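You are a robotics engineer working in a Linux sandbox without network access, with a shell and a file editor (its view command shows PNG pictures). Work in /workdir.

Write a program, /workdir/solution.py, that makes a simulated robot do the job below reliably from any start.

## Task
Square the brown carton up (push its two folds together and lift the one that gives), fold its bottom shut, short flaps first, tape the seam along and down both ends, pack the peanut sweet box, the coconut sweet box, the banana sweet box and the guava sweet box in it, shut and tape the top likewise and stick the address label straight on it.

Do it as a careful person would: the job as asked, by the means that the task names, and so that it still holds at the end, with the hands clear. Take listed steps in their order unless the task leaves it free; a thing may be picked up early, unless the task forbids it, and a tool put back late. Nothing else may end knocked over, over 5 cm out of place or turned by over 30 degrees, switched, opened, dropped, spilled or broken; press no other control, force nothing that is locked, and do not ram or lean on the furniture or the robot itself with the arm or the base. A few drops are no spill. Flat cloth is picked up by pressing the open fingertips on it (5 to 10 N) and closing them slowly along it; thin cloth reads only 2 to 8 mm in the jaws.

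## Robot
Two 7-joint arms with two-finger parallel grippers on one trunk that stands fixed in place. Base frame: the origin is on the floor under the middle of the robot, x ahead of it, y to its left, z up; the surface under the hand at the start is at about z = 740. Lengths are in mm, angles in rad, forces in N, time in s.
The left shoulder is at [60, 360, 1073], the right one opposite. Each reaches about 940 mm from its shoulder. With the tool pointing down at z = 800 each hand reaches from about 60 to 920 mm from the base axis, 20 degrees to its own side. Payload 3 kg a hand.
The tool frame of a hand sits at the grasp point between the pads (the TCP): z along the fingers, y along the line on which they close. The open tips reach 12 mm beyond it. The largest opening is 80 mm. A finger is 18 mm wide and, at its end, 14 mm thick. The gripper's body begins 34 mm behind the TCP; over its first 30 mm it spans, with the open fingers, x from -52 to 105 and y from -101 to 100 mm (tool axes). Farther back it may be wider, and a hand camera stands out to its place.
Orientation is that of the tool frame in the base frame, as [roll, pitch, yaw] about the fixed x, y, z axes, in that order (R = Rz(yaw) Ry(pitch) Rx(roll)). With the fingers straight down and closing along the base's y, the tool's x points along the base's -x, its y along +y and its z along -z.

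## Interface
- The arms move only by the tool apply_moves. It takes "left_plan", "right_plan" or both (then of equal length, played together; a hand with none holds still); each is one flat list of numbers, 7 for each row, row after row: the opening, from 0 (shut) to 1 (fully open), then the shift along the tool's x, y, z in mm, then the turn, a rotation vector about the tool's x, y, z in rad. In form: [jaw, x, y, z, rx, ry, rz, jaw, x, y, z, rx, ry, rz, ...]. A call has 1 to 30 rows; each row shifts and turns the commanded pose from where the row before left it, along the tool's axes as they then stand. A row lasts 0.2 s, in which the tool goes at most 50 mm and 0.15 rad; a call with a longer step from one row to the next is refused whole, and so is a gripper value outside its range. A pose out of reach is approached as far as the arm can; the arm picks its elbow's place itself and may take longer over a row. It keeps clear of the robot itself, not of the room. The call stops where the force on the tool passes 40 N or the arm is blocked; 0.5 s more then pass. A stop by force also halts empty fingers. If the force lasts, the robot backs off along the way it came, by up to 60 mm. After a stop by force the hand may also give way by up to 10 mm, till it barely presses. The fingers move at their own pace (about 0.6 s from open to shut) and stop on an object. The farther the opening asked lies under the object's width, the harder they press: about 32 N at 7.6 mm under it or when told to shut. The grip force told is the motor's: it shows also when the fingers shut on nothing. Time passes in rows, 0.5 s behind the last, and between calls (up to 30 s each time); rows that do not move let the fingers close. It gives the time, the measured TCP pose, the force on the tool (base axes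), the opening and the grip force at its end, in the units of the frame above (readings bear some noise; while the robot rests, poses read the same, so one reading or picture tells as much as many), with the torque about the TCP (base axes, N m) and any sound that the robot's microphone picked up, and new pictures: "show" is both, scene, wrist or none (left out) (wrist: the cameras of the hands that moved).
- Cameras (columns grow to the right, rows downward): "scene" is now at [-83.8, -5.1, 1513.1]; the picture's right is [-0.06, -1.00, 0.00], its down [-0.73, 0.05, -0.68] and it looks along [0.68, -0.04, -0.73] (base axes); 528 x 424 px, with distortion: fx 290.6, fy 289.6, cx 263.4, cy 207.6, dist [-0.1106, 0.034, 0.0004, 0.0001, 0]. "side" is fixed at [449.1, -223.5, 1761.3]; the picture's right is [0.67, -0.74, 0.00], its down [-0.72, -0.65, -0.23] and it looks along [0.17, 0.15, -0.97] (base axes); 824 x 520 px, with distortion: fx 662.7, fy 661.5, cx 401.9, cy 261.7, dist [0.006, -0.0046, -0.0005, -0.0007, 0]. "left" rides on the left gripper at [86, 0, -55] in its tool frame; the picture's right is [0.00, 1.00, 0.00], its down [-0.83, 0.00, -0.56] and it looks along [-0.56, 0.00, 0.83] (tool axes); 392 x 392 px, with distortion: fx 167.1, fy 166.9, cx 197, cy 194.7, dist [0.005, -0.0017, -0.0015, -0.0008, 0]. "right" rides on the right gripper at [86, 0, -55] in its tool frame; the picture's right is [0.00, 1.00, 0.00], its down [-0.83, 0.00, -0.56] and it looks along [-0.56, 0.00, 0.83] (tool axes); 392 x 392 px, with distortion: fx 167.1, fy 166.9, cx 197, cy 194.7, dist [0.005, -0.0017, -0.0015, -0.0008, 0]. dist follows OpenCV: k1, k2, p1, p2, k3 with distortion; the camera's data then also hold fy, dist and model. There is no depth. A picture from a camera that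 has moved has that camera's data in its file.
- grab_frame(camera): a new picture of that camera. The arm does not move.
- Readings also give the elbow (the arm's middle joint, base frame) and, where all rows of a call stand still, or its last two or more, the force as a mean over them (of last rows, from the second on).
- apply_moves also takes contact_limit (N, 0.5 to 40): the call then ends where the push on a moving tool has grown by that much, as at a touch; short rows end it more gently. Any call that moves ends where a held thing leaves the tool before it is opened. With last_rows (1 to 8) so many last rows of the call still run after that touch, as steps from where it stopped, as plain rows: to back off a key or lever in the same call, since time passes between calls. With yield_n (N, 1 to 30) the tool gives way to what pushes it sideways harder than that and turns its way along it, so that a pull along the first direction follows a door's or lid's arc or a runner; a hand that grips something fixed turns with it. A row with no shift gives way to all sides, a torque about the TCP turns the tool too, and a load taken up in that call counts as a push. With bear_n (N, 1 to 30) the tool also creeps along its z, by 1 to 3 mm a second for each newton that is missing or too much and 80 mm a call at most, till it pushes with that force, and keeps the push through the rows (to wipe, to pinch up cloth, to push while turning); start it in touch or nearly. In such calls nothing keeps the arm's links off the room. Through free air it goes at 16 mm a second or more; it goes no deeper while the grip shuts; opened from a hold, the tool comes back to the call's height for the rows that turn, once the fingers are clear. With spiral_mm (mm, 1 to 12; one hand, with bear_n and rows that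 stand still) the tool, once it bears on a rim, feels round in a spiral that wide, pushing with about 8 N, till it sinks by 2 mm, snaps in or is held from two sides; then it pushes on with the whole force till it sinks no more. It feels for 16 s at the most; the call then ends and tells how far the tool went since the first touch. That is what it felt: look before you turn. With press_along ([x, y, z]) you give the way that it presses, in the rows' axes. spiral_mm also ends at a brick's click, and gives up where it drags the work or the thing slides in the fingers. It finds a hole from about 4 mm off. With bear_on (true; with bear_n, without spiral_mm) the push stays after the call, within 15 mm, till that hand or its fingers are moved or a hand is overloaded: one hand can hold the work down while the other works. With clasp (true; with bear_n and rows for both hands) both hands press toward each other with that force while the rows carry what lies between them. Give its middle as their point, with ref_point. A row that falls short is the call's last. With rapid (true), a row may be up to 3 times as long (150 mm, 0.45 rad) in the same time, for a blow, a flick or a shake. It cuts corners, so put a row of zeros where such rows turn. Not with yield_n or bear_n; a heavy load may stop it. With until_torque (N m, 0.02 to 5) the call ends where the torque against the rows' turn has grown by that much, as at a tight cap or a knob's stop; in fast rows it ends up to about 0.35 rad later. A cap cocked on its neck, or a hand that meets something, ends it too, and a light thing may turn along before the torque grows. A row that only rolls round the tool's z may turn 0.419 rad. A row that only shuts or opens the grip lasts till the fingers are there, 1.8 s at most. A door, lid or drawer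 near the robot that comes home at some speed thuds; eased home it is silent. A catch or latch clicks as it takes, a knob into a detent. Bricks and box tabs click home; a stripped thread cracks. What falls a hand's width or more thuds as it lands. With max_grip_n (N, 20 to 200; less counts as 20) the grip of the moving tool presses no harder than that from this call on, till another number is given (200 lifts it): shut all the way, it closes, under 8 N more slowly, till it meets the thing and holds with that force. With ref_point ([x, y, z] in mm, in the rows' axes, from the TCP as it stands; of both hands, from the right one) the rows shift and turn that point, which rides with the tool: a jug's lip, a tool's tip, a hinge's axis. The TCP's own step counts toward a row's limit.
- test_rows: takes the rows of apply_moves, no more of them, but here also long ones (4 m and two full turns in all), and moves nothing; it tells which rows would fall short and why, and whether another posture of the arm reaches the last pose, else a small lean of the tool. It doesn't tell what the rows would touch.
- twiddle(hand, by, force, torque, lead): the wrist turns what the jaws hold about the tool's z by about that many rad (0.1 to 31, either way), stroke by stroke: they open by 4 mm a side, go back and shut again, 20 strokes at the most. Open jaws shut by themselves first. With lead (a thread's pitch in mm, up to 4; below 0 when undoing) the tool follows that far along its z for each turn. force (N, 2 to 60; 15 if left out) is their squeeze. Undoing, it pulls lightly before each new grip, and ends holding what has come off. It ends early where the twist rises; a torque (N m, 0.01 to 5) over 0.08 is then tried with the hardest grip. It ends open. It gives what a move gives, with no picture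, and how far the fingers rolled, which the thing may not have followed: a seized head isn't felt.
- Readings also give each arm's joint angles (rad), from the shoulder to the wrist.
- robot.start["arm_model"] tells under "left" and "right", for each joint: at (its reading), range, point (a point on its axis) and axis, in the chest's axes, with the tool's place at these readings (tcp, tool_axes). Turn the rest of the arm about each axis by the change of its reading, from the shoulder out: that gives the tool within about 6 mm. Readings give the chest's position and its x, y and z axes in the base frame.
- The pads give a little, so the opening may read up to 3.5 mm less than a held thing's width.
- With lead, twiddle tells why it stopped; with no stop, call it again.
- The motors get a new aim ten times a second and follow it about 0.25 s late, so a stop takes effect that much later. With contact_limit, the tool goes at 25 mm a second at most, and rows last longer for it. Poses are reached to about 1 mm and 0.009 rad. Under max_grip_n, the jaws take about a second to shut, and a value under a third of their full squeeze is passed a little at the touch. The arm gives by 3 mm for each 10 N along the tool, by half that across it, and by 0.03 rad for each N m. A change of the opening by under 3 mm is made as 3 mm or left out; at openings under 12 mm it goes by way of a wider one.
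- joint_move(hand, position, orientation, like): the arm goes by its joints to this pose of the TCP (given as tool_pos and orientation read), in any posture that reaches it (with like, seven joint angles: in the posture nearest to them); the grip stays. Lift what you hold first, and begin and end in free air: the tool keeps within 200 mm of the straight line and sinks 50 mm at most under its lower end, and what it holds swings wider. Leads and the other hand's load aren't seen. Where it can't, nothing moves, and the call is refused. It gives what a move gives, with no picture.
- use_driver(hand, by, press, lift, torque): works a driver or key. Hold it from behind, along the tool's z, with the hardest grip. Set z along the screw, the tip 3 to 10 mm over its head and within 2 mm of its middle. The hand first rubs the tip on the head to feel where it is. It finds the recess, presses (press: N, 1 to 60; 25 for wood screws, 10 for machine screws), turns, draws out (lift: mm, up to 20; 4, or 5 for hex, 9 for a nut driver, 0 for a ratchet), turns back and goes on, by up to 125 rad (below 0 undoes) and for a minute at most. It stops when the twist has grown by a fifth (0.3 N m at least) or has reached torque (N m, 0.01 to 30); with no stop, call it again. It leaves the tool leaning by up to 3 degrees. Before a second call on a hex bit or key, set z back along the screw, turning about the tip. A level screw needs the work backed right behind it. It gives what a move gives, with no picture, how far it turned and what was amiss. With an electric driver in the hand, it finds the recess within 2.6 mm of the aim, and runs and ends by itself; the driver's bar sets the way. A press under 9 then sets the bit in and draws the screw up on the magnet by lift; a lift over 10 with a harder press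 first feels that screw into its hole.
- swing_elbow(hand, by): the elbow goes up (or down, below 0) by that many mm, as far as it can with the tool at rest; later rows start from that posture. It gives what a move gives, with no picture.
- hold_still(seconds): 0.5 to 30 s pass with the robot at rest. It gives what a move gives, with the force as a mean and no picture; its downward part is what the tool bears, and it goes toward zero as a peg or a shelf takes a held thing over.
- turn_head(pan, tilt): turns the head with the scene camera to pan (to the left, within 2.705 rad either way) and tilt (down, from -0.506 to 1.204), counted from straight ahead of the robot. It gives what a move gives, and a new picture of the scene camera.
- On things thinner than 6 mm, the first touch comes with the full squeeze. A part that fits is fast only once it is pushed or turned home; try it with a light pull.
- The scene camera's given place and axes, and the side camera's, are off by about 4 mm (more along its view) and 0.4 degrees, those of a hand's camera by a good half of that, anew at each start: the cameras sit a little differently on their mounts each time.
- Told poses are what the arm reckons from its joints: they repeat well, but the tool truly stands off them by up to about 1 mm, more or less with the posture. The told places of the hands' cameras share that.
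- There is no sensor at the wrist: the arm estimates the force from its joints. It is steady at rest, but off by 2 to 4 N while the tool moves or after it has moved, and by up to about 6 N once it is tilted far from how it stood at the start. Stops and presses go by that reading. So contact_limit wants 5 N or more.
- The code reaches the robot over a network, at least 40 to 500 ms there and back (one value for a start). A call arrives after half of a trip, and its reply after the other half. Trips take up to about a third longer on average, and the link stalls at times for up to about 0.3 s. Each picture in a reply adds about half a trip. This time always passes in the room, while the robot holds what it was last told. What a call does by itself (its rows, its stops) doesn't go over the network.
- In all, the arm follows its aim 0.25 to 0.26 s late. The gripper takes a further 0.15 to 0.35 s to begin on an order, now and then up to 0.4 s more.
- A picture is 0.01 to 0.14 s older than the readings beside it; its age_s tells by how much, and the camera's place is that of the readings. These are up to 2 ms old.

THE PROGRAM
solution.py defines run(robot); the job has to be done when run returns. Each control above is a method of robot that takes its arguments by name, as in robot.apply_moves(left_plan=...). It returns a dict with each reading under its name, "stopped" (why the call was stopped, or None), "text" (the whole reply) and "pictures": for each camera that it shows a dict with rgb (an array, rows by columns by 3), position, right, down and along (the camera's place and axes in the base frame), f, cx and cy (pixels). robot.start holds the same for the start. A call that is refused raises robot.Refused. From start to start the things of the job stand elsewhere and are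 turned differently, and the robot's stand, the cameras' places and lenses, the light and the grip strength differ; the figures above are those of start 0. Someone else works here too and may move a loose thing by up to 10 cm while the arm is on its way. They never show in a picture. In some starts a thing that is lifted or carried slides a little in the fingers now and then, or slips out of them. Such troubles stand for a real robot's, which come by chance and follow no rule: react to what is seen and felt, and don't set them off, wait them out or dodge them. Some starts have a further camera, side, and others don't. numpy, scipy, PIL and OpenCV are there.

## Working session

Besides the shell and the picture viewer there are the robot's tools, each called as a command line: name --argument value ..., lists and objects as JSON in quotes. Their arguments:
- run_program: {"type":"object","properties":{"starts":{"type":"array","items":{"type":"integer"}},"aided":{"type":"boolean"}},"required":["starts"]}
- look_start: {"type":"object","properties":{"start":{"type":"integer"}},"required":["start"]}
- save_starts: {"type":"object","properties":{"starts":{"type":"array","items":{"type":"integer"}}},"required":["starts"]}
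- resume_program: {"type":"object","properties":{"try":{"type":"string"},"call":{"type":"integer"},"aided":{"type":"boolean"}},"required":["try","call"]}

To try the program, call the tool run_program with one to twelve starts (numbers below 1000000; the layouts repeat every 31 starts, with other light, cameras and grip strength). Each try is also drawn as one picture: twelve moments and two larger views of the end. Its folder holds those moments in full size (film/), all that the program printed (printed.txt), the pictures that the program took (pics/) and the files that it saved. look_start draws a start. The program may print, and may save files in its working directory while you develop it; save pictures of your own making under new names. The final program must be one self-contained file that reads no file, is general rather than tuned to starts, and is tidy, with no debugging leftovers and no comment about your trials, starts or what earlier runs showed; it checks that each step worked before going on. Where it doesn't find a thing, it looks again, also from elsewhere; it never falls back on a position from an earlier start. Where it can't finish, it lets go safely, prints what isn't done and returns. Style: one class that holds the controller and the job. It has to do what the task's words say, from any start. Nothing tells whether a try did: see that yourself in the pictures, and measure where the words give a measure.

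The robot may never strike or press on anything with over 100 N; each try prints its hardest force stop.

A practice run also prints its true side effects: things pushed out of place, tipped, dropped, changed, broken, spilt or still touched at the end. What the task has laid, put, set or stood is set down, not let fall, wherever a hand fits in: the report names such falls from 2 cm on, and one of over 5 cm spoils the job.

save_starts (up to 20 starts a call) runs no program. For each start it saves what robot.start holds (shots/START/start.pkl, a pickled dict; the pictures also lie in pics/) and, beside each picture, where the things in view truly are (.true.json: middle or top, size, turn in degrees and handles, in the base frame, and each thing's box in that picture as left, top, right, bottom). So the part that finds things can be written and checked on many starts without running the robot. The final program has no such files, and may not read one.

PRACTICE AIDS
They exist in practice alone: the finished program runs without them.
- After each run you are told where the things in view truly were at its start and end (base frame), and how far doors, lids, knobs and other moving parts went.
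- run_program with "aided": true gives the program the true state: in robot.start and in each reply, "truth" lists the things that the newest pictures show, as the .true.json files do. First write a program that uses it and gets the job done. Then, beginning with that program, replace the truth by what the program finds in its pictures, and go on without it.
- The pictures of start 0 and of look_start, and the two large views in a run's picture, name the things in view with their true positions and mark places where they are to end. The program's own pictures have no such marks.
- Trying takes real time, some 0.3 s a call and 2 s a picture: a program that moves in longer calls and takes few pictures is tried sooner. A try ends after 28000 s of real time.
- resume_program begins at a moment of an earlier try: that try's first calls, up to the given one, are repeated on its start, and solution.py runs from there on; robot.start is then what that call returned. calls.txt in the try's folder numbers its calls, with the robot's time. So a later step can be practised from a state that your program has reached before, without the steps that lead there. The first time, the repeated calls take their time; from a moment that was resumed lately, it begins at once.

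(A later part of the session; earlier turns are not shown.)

```bash
cd /workdir && cat src/a_head.py src/a_see.py
```

```text
"""Square, close, tape, pack and label a carton with two arms.

Lengths are in mm, forces in N and angles in degrees; poses are 4 x 4 matrices in the base frame.
"""
from contextlib import suppress
from functools import partial
from itertools import product
from types import SimpleNamespace

import cv2
import numpy as np
from scipy.ndimage import binary_erosion, binary_fill_holes
from scipy.optimize import minimize
from scipy.spatial.transform import Rotation

HANDS = ('left', 'right')
SIDE = {'left': 1, 'right': -1}
X, Y, UP = np.eye(3)
TABLE = 740.0

# How far an arm gives for each newton, the push that ends a careful approach, and how often a step is tried.
GIVE, TOUCH, TRIES = 0.3, 10, 5

# The carton: half its inner length and width, the board, the flaps and their hinges' distance from its middle.
HALF_LENGTH, HALF_WIDTH, BOARD, FLAP = 105.0, 75.0, 3.5, 76.0
LONG_HINGE, SHORT_HINGE = 51.0, 47.0
LID = LONG_HINGE + BOARD / 2
FLAT, SHUT = (360, 250, 8), (217, 157, 109)

# Squaring up: the fingertips that lift the fold and press on the tube, and how far the carton slides to the right.
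HOOK, THUMB, CARRY = np.array([-9, -40, 12]), np.array([-9, 40, 12]), 127

# The tape gun in its own frame: the roller's middle and radius, and where the handle is taken.
ROLLER, ROLLER_RADIUS, GUN_GRIP = np.array([141.4, -49.6, 0.0]), 12.3, (-40, -17.5, 7)
GUN_HEIGHT, HUB, HANDLE = TABLE + 29, (35.5, 11, 27), ((127, 20, 26), (-87.5, -17, 0))

# The gun may come to rest on an edge, on its tail and its roller or its roll: what then points up in its frame, and that frame's height.
GUN_ON_EDGE = (((0.115, 0.993, 0), TABLE + 45), ((0.37, -0.93, 0), TABLE + 49.5))

PUT_BACK = 'put the tape gun back'

LABEL, FEEDER = (100, 64), (118, 120, 75)
SWEETS = {'peanut': (85, 52, 38), 'coconut': (80, 55, 34), 'banana': (88, 48, 30), 'guava': (75, 50, 36)}
PACKING_PITCH, ASIDE_PITCHES = {'peanut': -28, 'coconut': -28, 'banana': 0, 'guava': 0}, (0, 16, 28)

# The boxes that the gun, the label on its feeder and the carton fill, in their own frames: middle and size.
PARTS = {'gun': {'gun': ((70, -30, 0), (168, 66, 58)), 'roll': ((37, 12, 0), (104, 104, 58)), 'handle': ((-85, -17.5, 0), (136, 24, 36))},
         'label': {'label': ((0, 0, 0), (*LABEL, 2)), 'feeder': ((33, 0, -FEEDER[2] / 2), FEEDER)},
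         'flat': {'flat': ((0, 0, 4), FLAT)},
         'carton': {'carton': ((0, 0, 90), (225, 165, 180)), 'flaps': ((0, 0, 135), (215, 275, 65))}}

# Colours relative to the table's: the hues they lie between and their least strength.
COLOURS = {'card': (-72, -28, 0.24), 'gun': (-20, 14, 0.5), 'handle': (-25, 25, 0.3), 'peanut': (-92, -66, 0.7),
           'coconut': (125, 180, 0.28), 'banana': (-150, -98, 0.33), 'guava': (4, 40, 0.33),
           'cream': (-105, -70, 0.27), 'brown': (-70, -20, 0.55), 'tape': (-75, -15, 0.38)}
BANDS = {'peanut': 'brown', 'coconut': 'white', 'banana': 'cream', 'guava': 'white'}

# How far an arm's housing swings out round its shoulder, and the usual joint angles of the parked arms in rad.
SHOULDER = 135
POSTURE = {'left': [0.0, -0.5, 0.0, 2.6, 0.0, 1.05, 0.0], 'right': [-0.4, -0.45, 0.0, 2.55, 0.0, 1.05, -0.4]}

# The hand's body, block, camera and wrist as boxes in the tool frame.
HAND_PARTS = [((-20, -102, -60), (20, 102, -35)), ((-30, -102, -105), (30, 102, -60)), ((-53, -16, -84), (-30, 16, -46)),
              ((30, -20, -83), (108, 20, -46)), ((-45, -45, -250), (45, 45, -115)), ((-20, -100, -160), (20, -45, -120))]


class Trouble(Exception):
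    """A step did not work."""


def vec(*values):
    return np.array(values, float)


def first(entry):
    return entry[0]


def unit(v):
    return np.asarray(v, float) / np.linalg.norm(v)


def sin(degrees):
    return np.sin(np.radians(degrees))


def cos(degrees):
    return np.cos(np.radians(degrees))


def wrap(degrees, period=360):
    return (degrees + period / 2) % period - period / 2


def heading(v):
    return np.degrees(np.arctan2(v[1], v[0]))


def spin(axis, degrees):
    return cv2.Rodrigues(np.radians(degrees) * np.asarray(axis, float))[0]


def aim(z, x):
    """The orientation with this z axis and its x axis as near to x as can be."""
    z = unit(z)
    x = unit(x - z * (x @ z))
    return np.column_stack([x, np.cross(z, x), z])


def tool(yaw=0.0, pitch=0.0):
    """The fingers pointing down and pitched toward the heading yaw, the camera behind them."""
    return spin(UP, yaw) @ spin(Y, -pitch) @ aim(-UP, -X)


def pose(point, orientation=np.eye(3)):
    frame = np.eye(4)
    frame[:3, :3], frame[:3, 3] = orientation, point
    return frame


def place(frame, points):
    return np.asarray(points, float) @ frame[:3, :3].T + frame[:3, 3]


def shift(frame, by):
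    return pose(frame[:3, 3] + by, frame[:3, :3])


def turn_about(frame, point, axis, degrees):
    rotation = spin(axis, degrees)
    return pose(point + rotation @ (frame[:3, 3] - point), rotation @ frame[:3, :3])


def turn_between(a, b):
    return Rotation.from_matrix(a[:3, :3].T @ b[:3, :3]).as_rotvec()


def offset(a, b):
    """The distance and the angle between two frames."""
    return np.linalg.norm(a[:3, 3] - b[:3, 3]), np.degrees(np.linalg.norm(turn_between(a, b)))


def yaw_of(frame):
    """The heading of a tool's pose once its fingers are swung straight down."""
    swing = Rotation.align_vectors([-UP], [frame[:3, 2]])[0]
    return heading(swing.apply(-frame[:3, 0]))


def wrist_yaw(hand, yaw):
    """A tool's heading, counted within the range through which the hand's wrist turns."""
    return wrap(yaw + 45 * SIDE[hand]) - 45 * SIDE[hand]


def shoulder(hand):
    return vec(60, 360 * SIDE[hand], 1073)


def slack(hand, frame):
    """How much farther the arm could stretch in this pose of its tool."""
    back = shoulder(hand) - place(frame, (0, 0, -210))
    return 715 - np.linalg.norm(back - 88 * unit(back - frame[:3, 2] * (back @ frame[:3, 2])))


def lattice(low, high, pitch=14):
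    """Points spread over the faces of a box."""
    axes = [np.linspace(a, b, int(np.ceil((b - a) / pitch)) + 1) for a, b in zip(low, high)]
    points = np.stack(np.meshgrid(*axes), -1).reshape(-1, 3)
    return points[((points == low) | (points == high)).any(1)]


def footprint(frame, length, width):
    """Points that fill a rectangle on the table."""
    xs, ys = (np.linspace(-half, half, int(half // 14) + 2) for half in (length / 2, width / 2))
    return place(level(*frame[:2, 3], heading(frame[:3, 0]), TABLE + 10), [(x, y, 0) for x in xs for y in ys])


def finger_points(jaw):
    return vec(*[(x, side * (40 * jaw + y), z) for x in (-9, 0, 9) for side in (-1, 1)
                 for z, thickness in ((12, 14), (0, 16), (-12, 19), (-24, 24), (-35, 26)) for y in (0, thickness)])


def box_distance(points, frame, size):
    """How far the nearest of the points lies outside a box; below zero inside it."""
    beyond = np.abs((points - frame[:3, 3]) @ frame[:3, :3]) - np.divide(size, 2)
    return (np.linalg.norm(np.maximum(beyond, 0), axis=-1) + np.minimum(beyond.max(-1), 0)).min()


def parts_of(name, frame):
    """The boxes, as frame and size, that a thing fills at this place."""
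    parts = {name: ((0, 0, 0), SWEETS[name])} if name in SWEETS else PARTS[name]
    return {part: (frame @ pose(middle), size) for part, (middle, size) in parts.items()}


def outline_of(name, pitch=20):
    """Points on the faces of a thing, in its own frame."""
    return np.vstack([place(frame, lattice(-vec(*size) / 2, vec(*size) / 2, pitch)) for frame, size in parts_of(name, np.eye(4)).values()])


def sweep(frames, points):
    return np.vstack([place(frame, points) for frame in frames])


def names_of(name):
    return list(PARTS.get(name, [name]))


def touching(orientation, point, normal, gap=0.0):
    """The tool's pose in which the fingertips just meet, at this point, a face with this outward normal."""
    tips = vec(*[(x, y, 12) for x in (-9, 9) for y in (-13 - gap / 2, 13 + gap / 2)]) @ orientation.T
    depth = tips @ normal
    return pose(point - tips[depth < depth.min() + 1.5].mean(0), orientation)


def on_flap(hinge, inward, angle, radius):
    """A point on the outer face of a flap that is folded inward by angle, and that face's normal."""
    normal = sin(angle) * UP - cos(angle) * inward
    return hinge + radius * (cos(angle) * UP + sin(angle) * inward) + BOARD / 2 * normal, normal


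def look_pose(point, yaw, lean, distance):
    """The tool's pose in which its camera sees point, clear of the fingers, along a line that leans toward yaw."""
    orientation = tool(yaw, lean - 12)
    return pose(point - distance * tool(yaw, lean)[:, 2] - orientation @ vec(86, 0, -55), orientation)


def gun_frame(roller, down, travel):
    """The gun's frame with its roller at this point, pointing along down and taping along travel."""
    y = -aim(down, travel)[:, 0]
    axes = np.column_stack([unit(down), y, np.cross(unit(down), y)])
    return pose(roller - axes @ ROLLER, axes)


def ramp(value, middle, width):
    return np.clip((value - middle) / width + 0.5, 0, 1)


def corners(size, middle=(0, 0, 0)):
    return vec(*[(x, y, z) for x in (-0.5, 0.5) for y in (-0.5, 0.5) for z in (-0.5, 0.5)]) * size + middle


def level(x, y, yaw, z=TABLE):
    return pose((x, y, z), spin(UP, yaw))


def numbers_of(frame):
    """The place and the heading of a level frame."""
    return vec(*frame[:2, 3], heading(frame[:3, 0]))


def project(view, points):
    """The pixels of points and their depths."""
    image = points @ view.matrix[:, :3].T + view.matrix[:, 3]
    return image[..., :2] / np.maximum(image[..., 2:], 15), image[..., 2]


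def from_above(view, image, xs, ys, z):
    """An image of the view redrawn on a level grid, rows along x and columns along y."""
    grid = np.stack(np.broadcast_arrays(xs[:, None], ys[None], z), -1)
    return cv2.remap(np.float32(image * view.seen), np.float32(project(view, grid)[0]), None, cv2.INTER_LINEAR)


def in_sight(view, shape):
    """The share of a shape's corners that the view shows."""
    columns, rows = np.int32(project(view, np.vstack(shape))[0]).T
    inside = (columns >= 0) & (columns < view.seen.shape[1]) & (rows >= 0) & (rows < view.seen.shape[0])
    return view.seen[rows[inside], columns[inside]].sum() / len(rows)


def colour(view, name):
    """How much each pixel shows the named colour, from 0 to 1."""
    if name == 'white':
        return ramp(view.light, 0.42, 0.25) * (1 - ramp(view.strength, 0.4, 0.15))
    if name in ('dark', 'black'):
        return 1 - ramp(view.light, -0.4 if name == 'dark' else -0.6, 0.25)
    if name == 'table':
        return (1 - ramp(view.strength, 0.09, 0.05)) * (1 - ramp(np.abs(view.light), 0.4, 0.15))
    low, high, least = COLOURS[name]
    return ramp(view.hue, low, 6) * (1 - ramp(view.hue, high, 6)) * ramp(view.strength, least, 0.6 * least)


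def evidence(view, names):
    """From 1 where a pixel shows one of the colours to -1 where it shows none; 0 where it is hidden."""
    shown = np.max([colour(view, name) for name in names], 0)
    shown = cv2.morphologyEx(shown, cv2.MORPH_CLOSE, np.ones((3, 3), np.uint8))
    if 'card' in names:
        shown = np.maximum(shown, binary_erosion(binary_fill_holes(shown > 0.5)))
    return (2 * shown - 1) * view.seen


def outline_score(views, images, shapes, margin):
    """A function that sums the views' images inside the outline of a shape (convex sets of points) near these shapes."""
    around = np.vstack([part + margin * way for shape in shapes for part in shape for way in (X, -X, Y, -Y)])
    crops = []
    for view, image in zip(views, images):
        pixels = project(view, around)[0]
        low, high = np.clip([pixels.min(0) - 3, pixels.max(0) + 4], 0, view.seen.shape[::-1]).astype(int)
        if (high - low).min() > 4:
            zoom = int(np.clip(420 // (high - low).max(), 1, 4))
            crop = np.float32(image[low[1]:high[1], low[0]:high[0]])
            crops.append((view, low - 0.5 + 0.5 / zoom, zoom, cv2.resize(crop, None, fx=zoom, fy=zoom)))

    def score(shape):
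        total = 0.0
        for view, origin, zoom, crop in crops:
            mask = np.zeros(crop.shape, np.uint8)
            for part in shape:
                pixels = (project(view, part)[0] - origin) * zoom * 16
                cv2.fillConvexPoly(mask, cv2.convexHull(np.int32(np.round(pixels))), 1, shift=4)
            total += cv2.mean(crop, mask)[0] * cv2.countNonZero(mask) / zoom ** 2
        return total

    return score


def agreement(views, images, shape):
    """The mean of the images over what the views show of a shape."""
    seen = outline_score(views, [view.seen for view in views], [shape], 5)(shape)
    return outline_score(views, images, [shape], 5)(shape) / max(seen, 30)


def fit(views, names, shape, starts, steps, margin=35):
    """The numbers with which shape best matches the colours, searched from the best starts, and the match, up to 1."""
    starts, steps, images = np.array(starts, float), np.array(steps, float), [evidence(view, names) for view in views]
    score = outline_score(views, images, [shape(*start) for start in starts], margin)

    def improve(numbers, scale):
        simplex = np.vstack([numbers / steps, numbers / steps + scale * np.eye(len(steps))])
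        options = {'initial_simplex': simplex, 'xatol': 0.03 * scale, 'fatol': np.inf, 'maxfev': 70 * len(steps)}
        found = minimize(lambda scaled: -score(shape(*scaled * steps)), simplex[0], method='Nelder-Mead', options=options)
        return found.x * steps, -found.fun

    starts = sorted(starts, key=lambda start: -score(shape(*start)))[:3]
    best = max((improve(start, 1) for start in starts), key=lambda found: found[1])[0]
    best = improve(improve(best, -0.6)[0], 0.3)[0]
    return best, agreement(views, images, shape(*best))


def box_shape(size, z):
    return lambda x, y, yaw: [place(level(x, y, yaw, z), corners(size))]


def gun_shape(x, y, yaw):
    """The red parts of the lying tape gun: its handle and the hub of its roll."""
    hub = HUB + vec(*[(35 * cos(angle), 35 * sin(angle), -1) for angle in range(0, 360, 20)])
    return [place(level(x, y, yaw, GUN_HEIGHT), part) for part in (corners(*HANDLE), hub)]


def on_edge(rest, x, y, yaw):
    """The frame of the gun in one of its ways to rest on an edge."""
    return level(x, y, yaw, rest[1]) @ pose((0, 0, 0), aim(rest[0], X).T)


def gun_body(frame):
    """The gun's handle, its roll, and its roller with the tape that runs to it."""
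    rim = vec(*[(cos(angle), sin(angle), side) for angle in range(0, 360, 20) for side in (-1, 1)])
    roll = (*HUB[:2], 1) + rim * (52, 52, 25)
    return [place(frame, part) for part in (corners(*HANDLE), roll, np.vstack([ROLLER + rim * (12, 12, 24), roll[4:6]]))]


def tube_shape(x, y, yaw, angle):
    """The carton lying open on a long wall, its short walls at angle to the table."""
    lean = HALF_WIDTH * cos(angle)
    section = [(side * (HALF_LENGTH + BOARD) + top * lean, BOARD + (top + 1) * HALF_WIDTH * sin(angle) + top * BOARD)
               for side in (-1, 1) for top in (-1, 1)]
    return [place(level(x, y, yaw), [(along, end * (LONG_HINGE + FLAP), z) for along, z in section for end in (-1, 1)])]


def carton_shape(height):
    """The standing carton with its middle at this height and its upper flaps folded inward by their angles."""
    outer = vec(HALF_LENGTH + BOARD, HALF_WIDTH + BOARD, 0)
    body = corners(2 * outer + (height - TABLE + LONG_HINGE) * UP, (TABLE - height + LONG_HINGE) / 2 * UP)

    def shape(x, y, yaw, left=0, right=0, near=0, far=0):
        parts = [body]
        for outward, angle, hinge in ((Y, left, LONG_HINGE), (-Y, right, LONG_HINGE), (-X, near, SHORT_HINGE), (X, far, SHORT_HINGE)):
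            root = outward * (outer - BOARD / 2) + hinge * UP
            edge = np.cross(UP, outward) * (outer - BOARD - 1)
            angle = min(angle, 90)
            tip, normal = FLAP * (cos(angle) * UP - sin(angle) * outward), sin(angle) * UP + cos(angle) * outward
            parts.append(root + tip / 2 + corners((1, 2, BOARD)) @ vec(tip, edge, normal))
        frame = level(x, y, yaw, height)
        return [place(frame, part) for part in parts]

    return shape
```

```bash
cd /workdir && cat src/d_look.py
```

```text
    # ---------------------------------------------------------------- seeing

    def view(self, camera):
        """A new picture, freed of distortion, with its colours taken relative to the table's."""
        picture = self.picture(camera)
        lens = vec((picture['f'], 0, picture['cx'] - 0.5), (0, picture['fy'], picture['cy'] - 0.5), (0, 0, 1))
        axes, position = vec(picture['right'], picture['down'], picture['along']), vec(*picture['position'])
        if camera in HANDS:
            position += self.measured(camera)[:3, :3] @ self.mount(camera)
        view = SimpleNamespace(matrix=lens @ np.column_stack([axes, -axes @ position]), position=position, focal=picture['f'])
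        image = cv2.undistort(np.float32(picture['rgb']) + 4, lens, vec(*picture.get('dist', [0] * 5)))
        view.seen = cv2.erode(np.uint8(image.min(2) > 3.9), np.ones((3, 3), np.uint8))
        self.hide_arms(view)
        logs = np.log(np.maximum(image, 4))
        logs = logs - self.table_colour(camera, view, logs)
        red, blue = logs[..., 0] - logs[..., 1], logs[..., 2] - logs[..., 1]
        view.hue, view.strength = np.degrees(np.arctan2(blue, red)), np.hypot(red, blue)
        view.light = logs.max(2)
        return view

    def calibrate(self, hand, view):
        """Learns from the black pads of the open fingers how the hand's camera sits on its mount."""
        frame, view = self.measured(hand), SimpleNamespace(**vars(view))
        pads = [corners((17, 8.5, 19), (1.5, side * (self.gap(hand) / 2 + 3.8), -0.7)) for side in (-1, 1)]
        view.seen = np.ones_like(view.seen)
        view.seen[int(project(view, place(frame, (9, 0, -9)))[0][1]):] = 0
        error, match = fit([view], ['black'], lambda *by: [place(frame, pad - by) for pad in pads], [(0, 0, 0)], (2, 2, 2), 15)
        if match > 0.2 and np.abs(error).max() < 11:
            self.mounts[hand].append(self.mount(hand) + error)

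    def mount(self, hand):
        return np.median(self.mounts[hand] or [(0, 0, 0)], 0)

    def hide_arms(self, view):
        for hand in HANDS:
            frame, elbow = self.measured(hand), vec(*self.reading[hand + '_elbow'])
            body = place(frame, self.hand_points)
            arm = np.vstack([np.linspace(place(frame, (0, 0, -230)), elbow, 14), np.linspace(elbow, shoulder(hand), 8)])
            groups = ((body[np.linalg.norm(body - view.position, axis=1) > 50], 9), (arm, 80),
                      (place(frame, finger_points(self.gap(hand) / 80)), 7))
            for points, radius in groups:
                for pixel, depth in zip(*project(view, points)):
                    if depth > 2 * radius:
                        cv2.circle(view.seen, np.int32(pixel).tolist(), int(view.focal * radius / depth + 1), 0, -1)

    def blank(self, views, names):
        """Leaves out of the views what the named things cover."""
        for view, name in product(views, names & set(self.things)):
            frame, size = self.things[name]
            pixels, depths = project(view, place(frame, corners(size)))
            if depths.min() > 100:
                cv2.fillConvexPoly(view.seen, cv2.convexHull(np.int32(pixels)), 0)

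    def table_colour(self, camera, view, logs):
        """The logarithm of the table's colour in this picture."""
        xs, ys = np.arange(self.edge + 20, self.edge + 450, 8), np.arange(-700, 300, 8.0)
        samples = np.stack([from_above(view, image, xs, ys, TABLE).ravel() for image in (*logs.transpose(2, 0, 1), 1)], 1)
        samples = samples[samples[:, 3] > 0.999, :3]
        coolest = samples[np.argsort(samples[:, 0] - samples[:, 2])[:len(samples) * 2 // 5]]
        table = self.greys[camera] if camera in self.greys else np.median(coolest, 0)
        for reach in (0.2, 0.12, 0.08):
            tint = samples - table
            near = np.ptp(tint, axis=1) < reach
            if near.sum() > 100:
                table = np.median(samples[near], 0)
        self.greys[camera] = table
        return np.float32(table)

    def find_surroundings(self, view):
        """Finds the table's front and left edges and the foot of the poster."""
        def step(profile):
            return np.argmax(np.convolve(profile, [1] * 10 + [-1] * 10, 'valid')) + 10

        table = colour(view, 'table')
        xs, ys = np.arange(160, 680, 4.0), np.arange(-300, 300, 8.0)
        self.edge = xs[step(from_above(view, table, xs, ys, TABLE - 25).mean(1))]
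        xs, ys = self.edge + np.arange(40, 400, 8.0), np.arange(720, 200, -4.0)
        self.left_edge = ys[step(from_above(view, table, xs, ys, TABLE).mean(0))]
        xs, ys = self.edge + np.arange(400, 640, 4.0), np.arange(-500, -120, 8.0)
        pale = np.percentile(from_above(view, np.maximum(view.light, 0) * (view.strength < 0.2), xs, ys, TABLE), 80, axis=1)
        self.back = xs[np.argmax(pale > pale.max() / 2)]
        self.things['poster'] = (pose((self.back - 20, -220, TABLE), spin(Y, 24)) @ pose((40, 0, 150)), (80, 800, 310))

    def brightest(self, views, name, z, size, near):
        """The place on the table, or within 140 mm of the point near, with the most of a thing's colour."""
        xs, ys = np.arange(self.edge, self.back + {'label': -70, 'gun': 120}.get(name, 0), 5.0), np.arange(-850, 560, 5.0)

        def share(view, shade):
            return cv2.GaussianBlur(from_above(view, colour(view, shade), xs, ys, z), None, size / 15, borderType=cv2.BORDER_CONSTANT)

        if name == 'label':
            heat = np.max([np.minimum(share(view, 'white'), share(view, 'dark')) for view in views], 0)
        else:
            heat = np.max([share(view, name) for view in views], 0)
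        if near is not None:
            heat *= np.hypot(xs[:, None] - near[0], ys - near[1]) < 140
        row, column = np.unravel_index(heat.argmax(), heat.shape)
        return vec(xs[row], ys[column])

    @staticmethod
    def looks(name):
        """A lying thing's colours, its shape as a function of its place and heading, and the height of its frame."""
        if name in SWEETS:
            z = TABLE + SWEETS[name][2] / 2
            return [name, BANDS[name]], box_shape(SWEETS[name], z), z
        return {'label': (['white'], box_shape((*LABEL, 0), TABLE + FEEDER[2]), TABLE + FEEDER[2]),
                'gun': (['gun'], gun_shape, GUN_HEIGHT), 'flat': (['card'], box_shape(FLAT, TABLE + 5), TABLE)}[name]

    def recognise(self, name, views, near=None):
        """Looks for a thing that lies on the table; notes its place and tells whether it was there."""
        colours, shape, z = self.looks(name)
        shade, rise, size, yaws = {'label': (name, 0, 100, (-30, 0, 30)), 'gun': (name, 15, 120, range(0, 360, 15)),
                                   'flat': ('card', 0, 300, range(0, 180, 15))}.get(name, (name, 10, 70, range(0, 180, 30)))
        astray = name == 'gun' and 'carton' in self.things
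        if astray:
            self.blank(views, {'carton', *SWEETS})
        spot = self.brightest(views, shade, z + rise, size, near)
        middles = [(35, 12, 0), (-45, -15, 0), (-85, -17, 0)] if name == 'gun' else [(0, 0, 0)]
        starts = [(*(spot + size / 9 * vec(*aside) - (spin(UP, yaw) @ middle)[:2]), yaw)
                  for yaw in yaws for middle in middles for aside in product((0, -1, 1), repeat=2)]
        if name in self.places:
            starts.append(numbers_of(self.places[name]))
        (x, y, yaw), match = fit(views, colours, shape, starts, (8, 8, 8))
        frame = level(x, y, wrap(yaw, 180) if name == 'label' else yaw, z)
        match *= max(in_sight(view, shape(x, y, yaw)) for view in views) > 0.7
        if astray and match < 0.75:
            match, frame = max((match, frame), *[self.fit_on_edge(views, rest, starts) for rest in GUN_ON_EDGE], key=first)
        if match < 0.45 or (name == 'label' and x > self.back - 50):
            return False
        if name == 'flat':
            frame = max((frame, level(x, y, yaw + 180)), key=lambda turned: self.slot_depth(views, turned))
        self.note_place(name, frame)
        return True

    def fit_on_edge(self, views, rest, starts):
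        """How well the gun, resting on an edge, matches the views, and its frame."""
        found, match = fit(views, ['gun', 'tape'], lambda *numbers: gun_body(on_edge(rest, *numbers)), starts, (8, 8, 8))
        frame = on_edge(rest, *found)
        return match * min(1, 0.2 + max(in_sight(view, gun_body(frame)) for view in views)), frame

    def note_place(self, name, frame):
        self.places[name] = frame
        self.things.update(parts_of(name, frame))

    def forget(self, name):
        """Takes a thing that is being worked on off the list of those to keep clear of."""
        for part in names_of(name):
            self.things.pop(part, None)

    @staticmethod
    def slot_depth(views, flat):
        """How dark the flat carton is where the slots beside its upper short panel should be."""
        slots = vec(*[[(x, side * y, 11) for side in (-1, 1) for y in range(60, 120, 4)] for x in range(-40, -19, 2)])
        pixels = [np.float32(project(view, place(flat, slots))[0]) for view in views]
        return -sum(cv2.remap(view.light, at, None, cv2.INTER_LINEAR).mean(1).min() for view, at in zip(views, pixels))

    def look_at(self, hand, point, distance=340):
        """A view of point from above."""
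        yaw = np.clip(heading(point - shoulder(hand)), -45, 45)
        poses = [look_pose(point, yaw, lean, distance) for lean in (12, 20, 28, 36, 44)]
        goal = max(poses, key=lambda frame: min(slack(hand, frame), 25))
        self.move(**{hand: self.way_to(hand, shift(goal, max(0, 1020 - goal[2, 3]) * UP), 1.0)})
        view = self.view(hand)
        self.calibrate(hand, view)
        return view

    def overviews(self):
        """Yields views of the whole table: first from the head, then from the hands."""
        self.move(**{hand: self.way_to(hand, pose((380, 560 * SIDE[hand], 1100), tool())) for hand in HANDS})
        for pan, tilt in ((-0.15, 0.8), (0.2, 0.9), (-0.5, 0.9)):
            self.take(self.robot.turn_head(pan=pan, tilt=tilt))
            yield self.view('scene')
        for hand, y in (('left', 300), ('left', 0), ('right', -550), ('right', -250)):
            for ahead in (100, 300):
                view = self.look_at(hand, vec(self.edge + ahead, y, TABLE), 420)
                self.park(hand)
                yield view

    def search(self, names):
        missing = list(names)
        for view in self.overviews():
            missing = [name for name in missing if not self.recognise(name, [view])]
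            if not missing:
                return
        raise Trouble('not found: ' + ', '.join(missing))

    def find(self, name):
        """Looks closely at a thing on the table, and at the boxes around it, and gives its frame."""
        hand = 'right' if name in ('flat', 'gun') else 'left'
        for _ in range(4):
            before = self.places[name][:3, 3]
            view = self.look_at(hand, before, 400 if name == 'flat' else 340)
            for other in self.loose:
                if other != name and in_sight(view, [place(self.places[other], corners(SWEETS[other]))]) == 1:
                    self.recognise(other, [view], self.places[other][:3, 3])
            if not self.recognise(name, [view], before):
                self.search([name])
            elif np.linalg.norm(self.places[name][:3, 3] - before) < 60:
                return self.places[name]
        raise Trouble(f'the {name} cannot be seen clearly')

    def confirm(self, name, *hands, play=10):
        """Makes sure, with the hands that hover over a thing and have it in plain sight, that it still lies where it was last seen."""
        (colours, shape, _), frame = self.looks(name), self.places[name]
        views = [view for view in map(self.view, hands) if self.room(np.linspace(view.position, frame[:3, 3], 30), names_of(name)) > 10]
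        before = numbers_of(frame)
        still = agreement(views, [evidence(view, colours) for view in views], shape(*before))
        now, match = fit(views, colours, shape, [before], (5, 5, 3))
        if still < -0.2 or (np.abs(now - before).max() > play and still < match - 0.15):
            raise Trouble(f'the {name} has been moved')

    def survey(self):
        """Finds everything, first from afar and then from close by, and plans where to work."""
        self.find_surroundings(next(self.overviews()))
        self.find_surroundings(self.view('scene'))
        self.search(['flat', 'gun', 'label', *SWEETS])
        self.gun_home = self.find('gun')
        self.find('flat')
        self.park('right')
        for name in (*SWEETS, 'label'):
            self.find(name)
        self.choose_spots()

    def carton_views(self, hands):
        """Views of the carton from its sides, with the other things blanked out."""
        middle = vec(*self.centre[:2], 840)
        for hand in hands:
            if abs(self.reading[hand + '_joint angles'][2]) > 0.25:
                self.park(hand)
        self.move(**{hand: self.way_to(hand, look_pose(middle, -70 * SIDE[hand], 46, 430), height=1050) for hand in hands})
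        views = [self.view(hand) for hand in hands]
        self.blank(views, {'roll', 'gun', 'peanut'})
        return views

    def fit_carton(self, hands, *guesses):
        """Fits each guess (shape, heading, angles) around the carton's last place; gives the best one's number, heading and angles."""
        for _ in range(3):
            views, (x, y) = self.carton_views(hands), self.centre[:2]
            fits = [fit(views, ['card'], shape, [(x + a, y + b, yaw, *angles) for a, b in product((0, -70, 70), repeat=2)],
                        (6, 6, 3, *[10] * len(angles))) for shape, yaw, angles in guesses]
            best = int(np.argmax([match for _, match in fits]))
            found, match = fits[best]
            self.centre = vec(*found[:2], self.centre[2])
            if match > 0.6 and np.hypot(*(found[:2] - (x, y))) < 60:
                return best, found[2], found[3:]
        raise Trouble('the carton does not stand as it should')

    def find_carton(self, *hands):
        """Finds the standing carton and gives the angles of its upper flaps."""
        _, yaw, angles = self.fit_carton(hands or HANDS, (carton_shape(self.centre[2]), heading(self.along), self.flaps))
        self.along = spin(UP, yaw) @ X
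        return np.minimum(angles, 90)

    def carton_parts(self):
        return parts_of('carton', level(*self.centre[:2], heading(self.along)))

    def check_carton(self, flaps):
        """Makes sure that the carton has kept its place and that its upper flaps stand at about these angles."""
        before, self.flaps = self.centre, flaps
        angles = self.find_carton()
        if np.linalg.norm(self.centre - before) > 25:
            raise Trouble('the carton has slid away')
        if (np.abs(angles - flaps) > 60).any():
            raise Trouble('the flaps do not stand as they should')
```

```bash
cd /workdir && sed -n 80,336p src/e_flaps.py
```

```text
        if self.force('left')[2] - rest < 4:
            raise Trouble('the flaps are not under the fingers')

    # ---------------------------------------------------------------- the tape gun

    def grip_gun(self, in_gun):
        grasp = self.places['gun'] @ in_gun
        self.move(right=self.way_to('right', shift(grasp, 45 * UP), 0.6))
        self.confirm('gun', 'right')
        self.move(right=grasp, step=10, spare=PARTS['gun'], contact_limit=TOUCH)
        self.confirm('gun', 'right', play=15)
        self.forget('gun')
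        if not 19 < self.grip('right', 0, max_grip_n=200) < 26:
            raise Trouble('the handle of the tape gun is not between the fingers')

    def release_gun(self, gun):
        self.grip('right', 0.6)
        self.nudge('right', 60 * UP)
        self.note_place('gun', gun)

    def gun_room(self, frames, ends):
        """How far the gun stays from the other things on its way; it may come as near to each as it lies in the frames ends."""
        passing, resting = (sweep(some, outline_of('gun', 40)) for some in (frames, ends))
        return min(box_distance(passing, *box) + max(0, 6 - box_distance(resting, *box))
                   for name, box in self.things.items() if name not in PARTS['gun'])

    def slide_gun(self, goal):
        """Slides the lying gun toward goal by its handle; where no hand fits there, first pulls it clear by its roll."""
        gun = self.places['gun']
        grips = [pose((x, *GUN_GRIP[1:]), tool(yaw, pitch)) for x in (GUN_GRIP[0], -110) for yaw, pitch in ((0, 0), (0, 15), (180, 0))]

        def hand_room(frames, grip):
            return self.room(sweep(frames, place(grip, self.hand_points[::4])), PARTS['gun'])

        def room(frames, grip):
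            return min(hand_room(frames, grip), self.gun_room(frames, [gun, goal]))

        def grasp_room(frame, grip):
            return min(hand_room([frame, shift(frame, 80 * UP), shift(frame, 160 * UP)], grip), slack('right', frame @ grip) + 30)

        usable = [grip for grip in grips if grasp_room(gun, grip) > 5]
        for grip in usable:
            way = self.sliding_way(gun, goal, partial(room, grip=grip))
            if room(way, grip) > 3 and self.reachable(right=self.way_to('right', gun @ grip) + [frame @ grip for frame in way[1:]]):
                self.grip_gun(grip)
                self.move(right=[frame @ grip for frame in way[1:]], step=10, turn=4)
                return self.release_gun(goal)

        def better(frame):
            nearer = offset(gun, goal)[0] - offset(frame, goal)[0] - 15 if usable else np.inf
            return min(nearer, max(grasp_room(frame, grip) for grip in grips) - 20)

        self.pull_clear('right', 'gun', place(gun, HUB), better)

    @staticmethod
    def edge_grasps(gun):
        """The poses in which a hand can pinch the gun that rests on an edge: by its roll, or by its roller if that is uppermost."""
        roll, yaw = place(gun, (*HUB[:2], 0)), heading(gun[:3, 0])
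        over_roll = [pose((*roll[:2], TABLE + 98), tool(yaw + turn)) for turn in (0, 180)]
        if gun[2, 1] > 0:
            return [turn_about(frame, roll, gun[:3, 2], pitch) for pitch in (0, 20, -20, 40, -40) for frame in over_roll]
        return over_roll[:1] + [pose(place(gun, ROLLER), tool(yaw + turn, pitch)) for pitch in (0, 20) for turn in (0, 180)]

    def topple_gun(self):
        """Pinches the gun that rests on an edge, slides it to where there is room and tips it onto its plate.

        Where no hand fits over its roll, it is only slid clear by its tail.
        """
        views = [self.look_at('right', place(self.places['gun'], (0, 0, aside))) for aside in (-120, 120)]
        self.blank(views, {'carton', *SWEETS})
        _, gun = max((self.fit_on_edge(views, rest, [numbers_of(self.places['gun'])]) for rest in GUN_ON_EDGE), key=first)
        self.note_place('gun', gun)
        pivot = vec(*place(gun, (*HUB[:2], -29))[:2], TABLE)

        def tipped(frame, angle, by):
            return shift(turn_about(frame, pivot, np.cross(gun[:3, 2], UP), angle), by)

        def free(*frames):
            return all(min(self.clearance(frame, 1, PARTS['gun'])[0], slack('right', frame)) > 8 for frame in frames)

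        def usable(grasps):
            return [grasp for grasp in grasps if free(grasp, grasp @ pose((0, 0, -70)))]

        grasps, tail = usable(self.edge_grasps(gun)), vec(*place(gun, (-135, HANDLE[1][1], 0))[:2], TABLE + 20)
        by_tail = usable(pose(tail, tool(heading(gun[:3, 0]) + turn, pitch)) for turn, pitch in ((0, 0), (0, 15), (0, -20), (180, -20)))
        for distance, direction, grasp in product(range(0 if grasps else 60, 400, 20), range(0, 360, 20), grasps or by_tail):
            by = distance * spin(UP, direction) @ X
            way = [tipped(grasp, angle, by) for angle in ((0, 15, 30, 45) if grasps else (0,))]
            away, lying = way[-1] @ pose((0, 0, -80)), tipped(gun, 90, by)
            approach = [*self.way_to('right', grasp @ pose((0, 0, -70)), 1.0), grasp]
            if (all(self.room_for('gun', frame) > 35 for frame in (lying, shift(gun, by))) and usable(self.edge_grasps(shift(gun, by)))
                    and self.gun_room([shift(gun, stage) for stage in np.linspace(0, by, 12)], [gun]) > 3
                    and free(shift(grasp, by / 2), *way, away) and self.reachable(right=[*approach, *way, away])):
                break
        else:
            raise Trouble('there is no room to lay the tape gun down')
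        self.move(right=approach[:-1])
        self.move(right=grasp, step=8, spare=PARTS['gun'], contact_limit=TOUCH)
        self.forget('gun')
        if not (44 if grasps else 19) < self.grip('right', 0, max_grip_n=30) < 66:
            raise Trouble('the tape gun is not between the fingers')
        self.move(right=way, step=10, turn=3)
        self.grip('right', 1)
        self.move(right=away, step=6)
        self.note_place('gun', lying if grasps else shift(gun, by))

    def bring_gun(self, goal, play):
        """Sees to it that the gun lies at goal, within this distance and angle, wherever it has come to rest."""
        self.things['carton'] = (level(*self.centre[:2], heading(self.along)), (225, 165, 2 * (self.centre[2] + LID + 60 - TABLE)))
        try:
            for attempt in range(8):
                gun = self.find('gun')
                if np.less(offset(gun, goal), play).all():
                    return self.find_carton() if attempt else None
                if gun[2, 2] < 0.5:
                    self.topple_gun()
                else:
                    self.slide_gun(goal)
            raise Trouble('the tape gun does not slide')
        finally:
            self.forget('carton')

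    def fetch_gun(self):
        """Makes sure that the gun lies about at its place, and near enough to be taken."""
        self.in_gun = pose(GUN_GRIP, tool(0, np.interp(self.centre[0], [535, 565], [-20, -10])))
        self.bring_gun(self.gun_home, (120, 40))
        gun = self.places['gun']
        missing = 25 - slack('right', gun @ self.in_gun)
        if missing > 0:
            self.bring_gun(shift(gun, (1.2 * missing + 12) * unit((shoulder('right') - gun[:3, 3]) * (1, 1, 0))), (8, 10))
        self.park('right')

    def return_gun(self, play):
        self.bring_gun(self.gun_home, play)
        self.park('right')

    def gun_way(self):
        """Stands the gun up beside the carton. Its nose stays on the table, or it would droop in the fingers."""
        upright = gun_frame(vec(max(600, self.edge + 50), min(self.centre[1] - 230, -470), 0), -UP, -X)
        rim = ROLLER + vec(*[(ROLLER_RADIUS * cos(a), ROLLER_RADIUS * sin(a), z) for a in range(0, 360, 15) for z in (-29, 27)])
        gun, way = self.places['gun'], []
        for part in np.linspace(0, 1, 10):
            orientation = gun[:3, :3] @ cv2.Rodrigues(part * turn_between(gun, upright))[0]
            roller = (1 - part) * place(gun, ROLLER) + part * place(upright, ROLLER)
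            frame = pose(roller - orientation @ ROLLER, orientation)
            rise = TABLE + np.interp(part, [0, 0.1, 0.7, 1], [0, 0.5, 1.5, 8]) - place(frame, rim)[:, 2].min()
            way.append(shift(frame, rise * UP) @ self.in_gun)
        return way

    def take_gun(self):
        """Stands the gun up, sets its roller on the table to learn how far it stands out of the fingers, and lifts it."""
        self.grip_gun(self.in_gun)
        way = self.gun_way()
        self.put_down['right'] = self.put_gun_down
        self.move(right=way[1:], step=20, turn=4)
        self.in_gun = shift(self.in_gun, (way[-1][2, 3] - 8 - self.press('right', 7, 24)) * X)
        self.nudge('right', 48 * UP)
        if self.gun_has_slid():
            raise Trouble('the tape gun has slid in the fingers')

    def gun_has_slid(self):
        """Looks at the handle between the fingers; if it has slid or turned there, notes how it is held now."""
        view, hand, handle = self.view('right'), self.measured('right'), lattice(*corners(*HANDLE)[[0, -1]], 6)

        def held(out, droop, twist):
            return pose(self.in_gun[:3, 3] + out * UP, spin(Y, droop) @ spin(UP, twist) @ self.in_gun[:3, :3])

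        def shape(*change):
            points = place(hand @ np.linalg.inv(held(*change)), handle)
            depths = project(view, points)[1]
            return [points[depths > min(16, np.median(depths))]]

        change, match = fit([view], ['handle'], shape, [(0, 0, 0), (12, 8, 0)], (3, 3, 3))
        slid = match > 0.5 and 6 < np.abs(change).max() < 40
        if slid:
            self.in_gun = held(*change)
        return slid

    def put_gun_down(self):
        """Lifts the gun over the carton if need be, brings it down beside it and lays it back."""
        self.gun_has_slid()
        way = self.gun_way()[::-1]
        now, stand = (place(frame @ np.linalg.inv(self.in_gun), ROLLER) for frame in (self.target['right'], way[0]))
        beside = vec(stand[0], self.centre[1] - 145, self.centre[2] + LID + 30)
        if now[1] > beside[1]:
            self.nudge('right', max(0, beside[2] - now[2]) * UP, step=20)
            self.move(right=shift(way[0], beside - stand))
        self.move(right=shift(way[0], 25 * UP))
        self.move(right=way, step=20, turn=4)
        self.put_down.pop('right', None)
        self.release_gun(self.places['gun'])
        self.park('right')

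    def run_tape(self):
        """Rolls the tape up the far end, along the seam toward the robot and down the near end; tells whether it was heard to run on all three.

        The roller is aimed a few mm inside the card, and less so at the two edges, where it would jam. At the near end
        the gun is tilted as far as the arm allows, so that the push does not twist it in the fingers.
        """
        across, end, wall = np.cross(UP, self.along), HALF_LENGTH + BOARD, HALF_LENGTH + BOARD + 3 - self.bite

        def at(along, up, tilt):
            roller = self.centre + along * self.along + (LID + up) * UP
            return gun_frame(roller, -sin(tilt) * self.along - cos(tilt) * UP, sin(tilt) * UP - cos(tilt) * self.along) @ self.in_gun

        def roll(*stages, step=5):
            before = self.heard.count('rip')
            self.move(right=[at(*stage) for stage in stages], step=step)
            return self.heard.count('rip') - before

        self.move(right=[shift(at(end + 35, -47, -8), -140 * across), at(end + 35, -47, -8), at(end + 25, -47, -8)], step=25)
        self.heard.clear()
        far = roll((end + 14, -47, -8), (wall, -44, -8), step=3) + roll((wall, 3, -8))
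        roll((end + 2, 10, -8), (end - 2, 12, -8), step=3)
        top = roll((end - 12, 9.5, -8), (end - 22, 7.5, -8), (45, 7.5 - self.bite / 2, -8))
        side = touching(tool(heading(-across), 30), self.centre + 58 * across + LID * UP, UP, 80)
        lifted = shift(self.target['left'], 40 * UP)
        self.move(left=[lifted, shift(lifted, 120 * across), (shift(side, 40 * across + 40 * UP), 1.0), shift(side, 8 * UP)])
        self.move(left=shift(side, -9 * UP), step=3)
        top += roll((-30, 7 - self.bite / 2, -18), (-end, 6, -45))
        away = [at(-end - 24, 10, -42), at(-end + 15, 70, -25)]

        def possible(tilt):
            tail = place(at(-end - 24, -40, tilt) @ np.linalg.inv(self.in_gun), corners(*HANDLE)[:4])
            return (np.linalg.norm((tail - shoulder('right'))[:, :2], axis=1).min() > SHOULDER
                    and self.reachable(right=[at(-end - 16, 0, tilt), at(-end - 24, -40, tilt), *away]))

        tilt = next(filter(possible, (-66, -62, -58, -54)), -50)
        roll((-end - 12, 6, -50), (-end - 16, -1, tilt), step=3)
        for inside in (-2, 0.5, 3):
            roll((-end - 14, -9, tilt), step=3)
            whole = 'snap' not in self.heard
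            near = roll((inside - wall, -16, tilt), step=3) + roll((inside - wall, -40, tilt))
            if near or 'snap' in self.heard:
                break
        roll((-end - 22, -40, tilt))
        self.move(right=away, left=[shift(side, 40 * UP), shift(side, 150 * across + 100 * UP)], step=25)
        return whole and far > 0 and top > 6 and near > 0

    def tape(self):
        """Tapes the seam. Once the strip lies, a mishap with the gun is left to the next step."""
        self.fetch_gun()
        self.hold_seam()
        self.take_gun()
        laid, slid = self.run_tape(), self.gun_has_slid()
        self.flaps = [90] * 4
        try:
            self.park('left')
            self.put_gun_down()
        except Trouble:
            self.retreat()
        if slid:
            raise Trouble('the tape gun has slid in the fingers')
        if not laid:
            self.bite = min(self.bite + 2, 3)
            raise Trouble('the tape does not come off the gun')
        self.check_carton([90] * 4)
```

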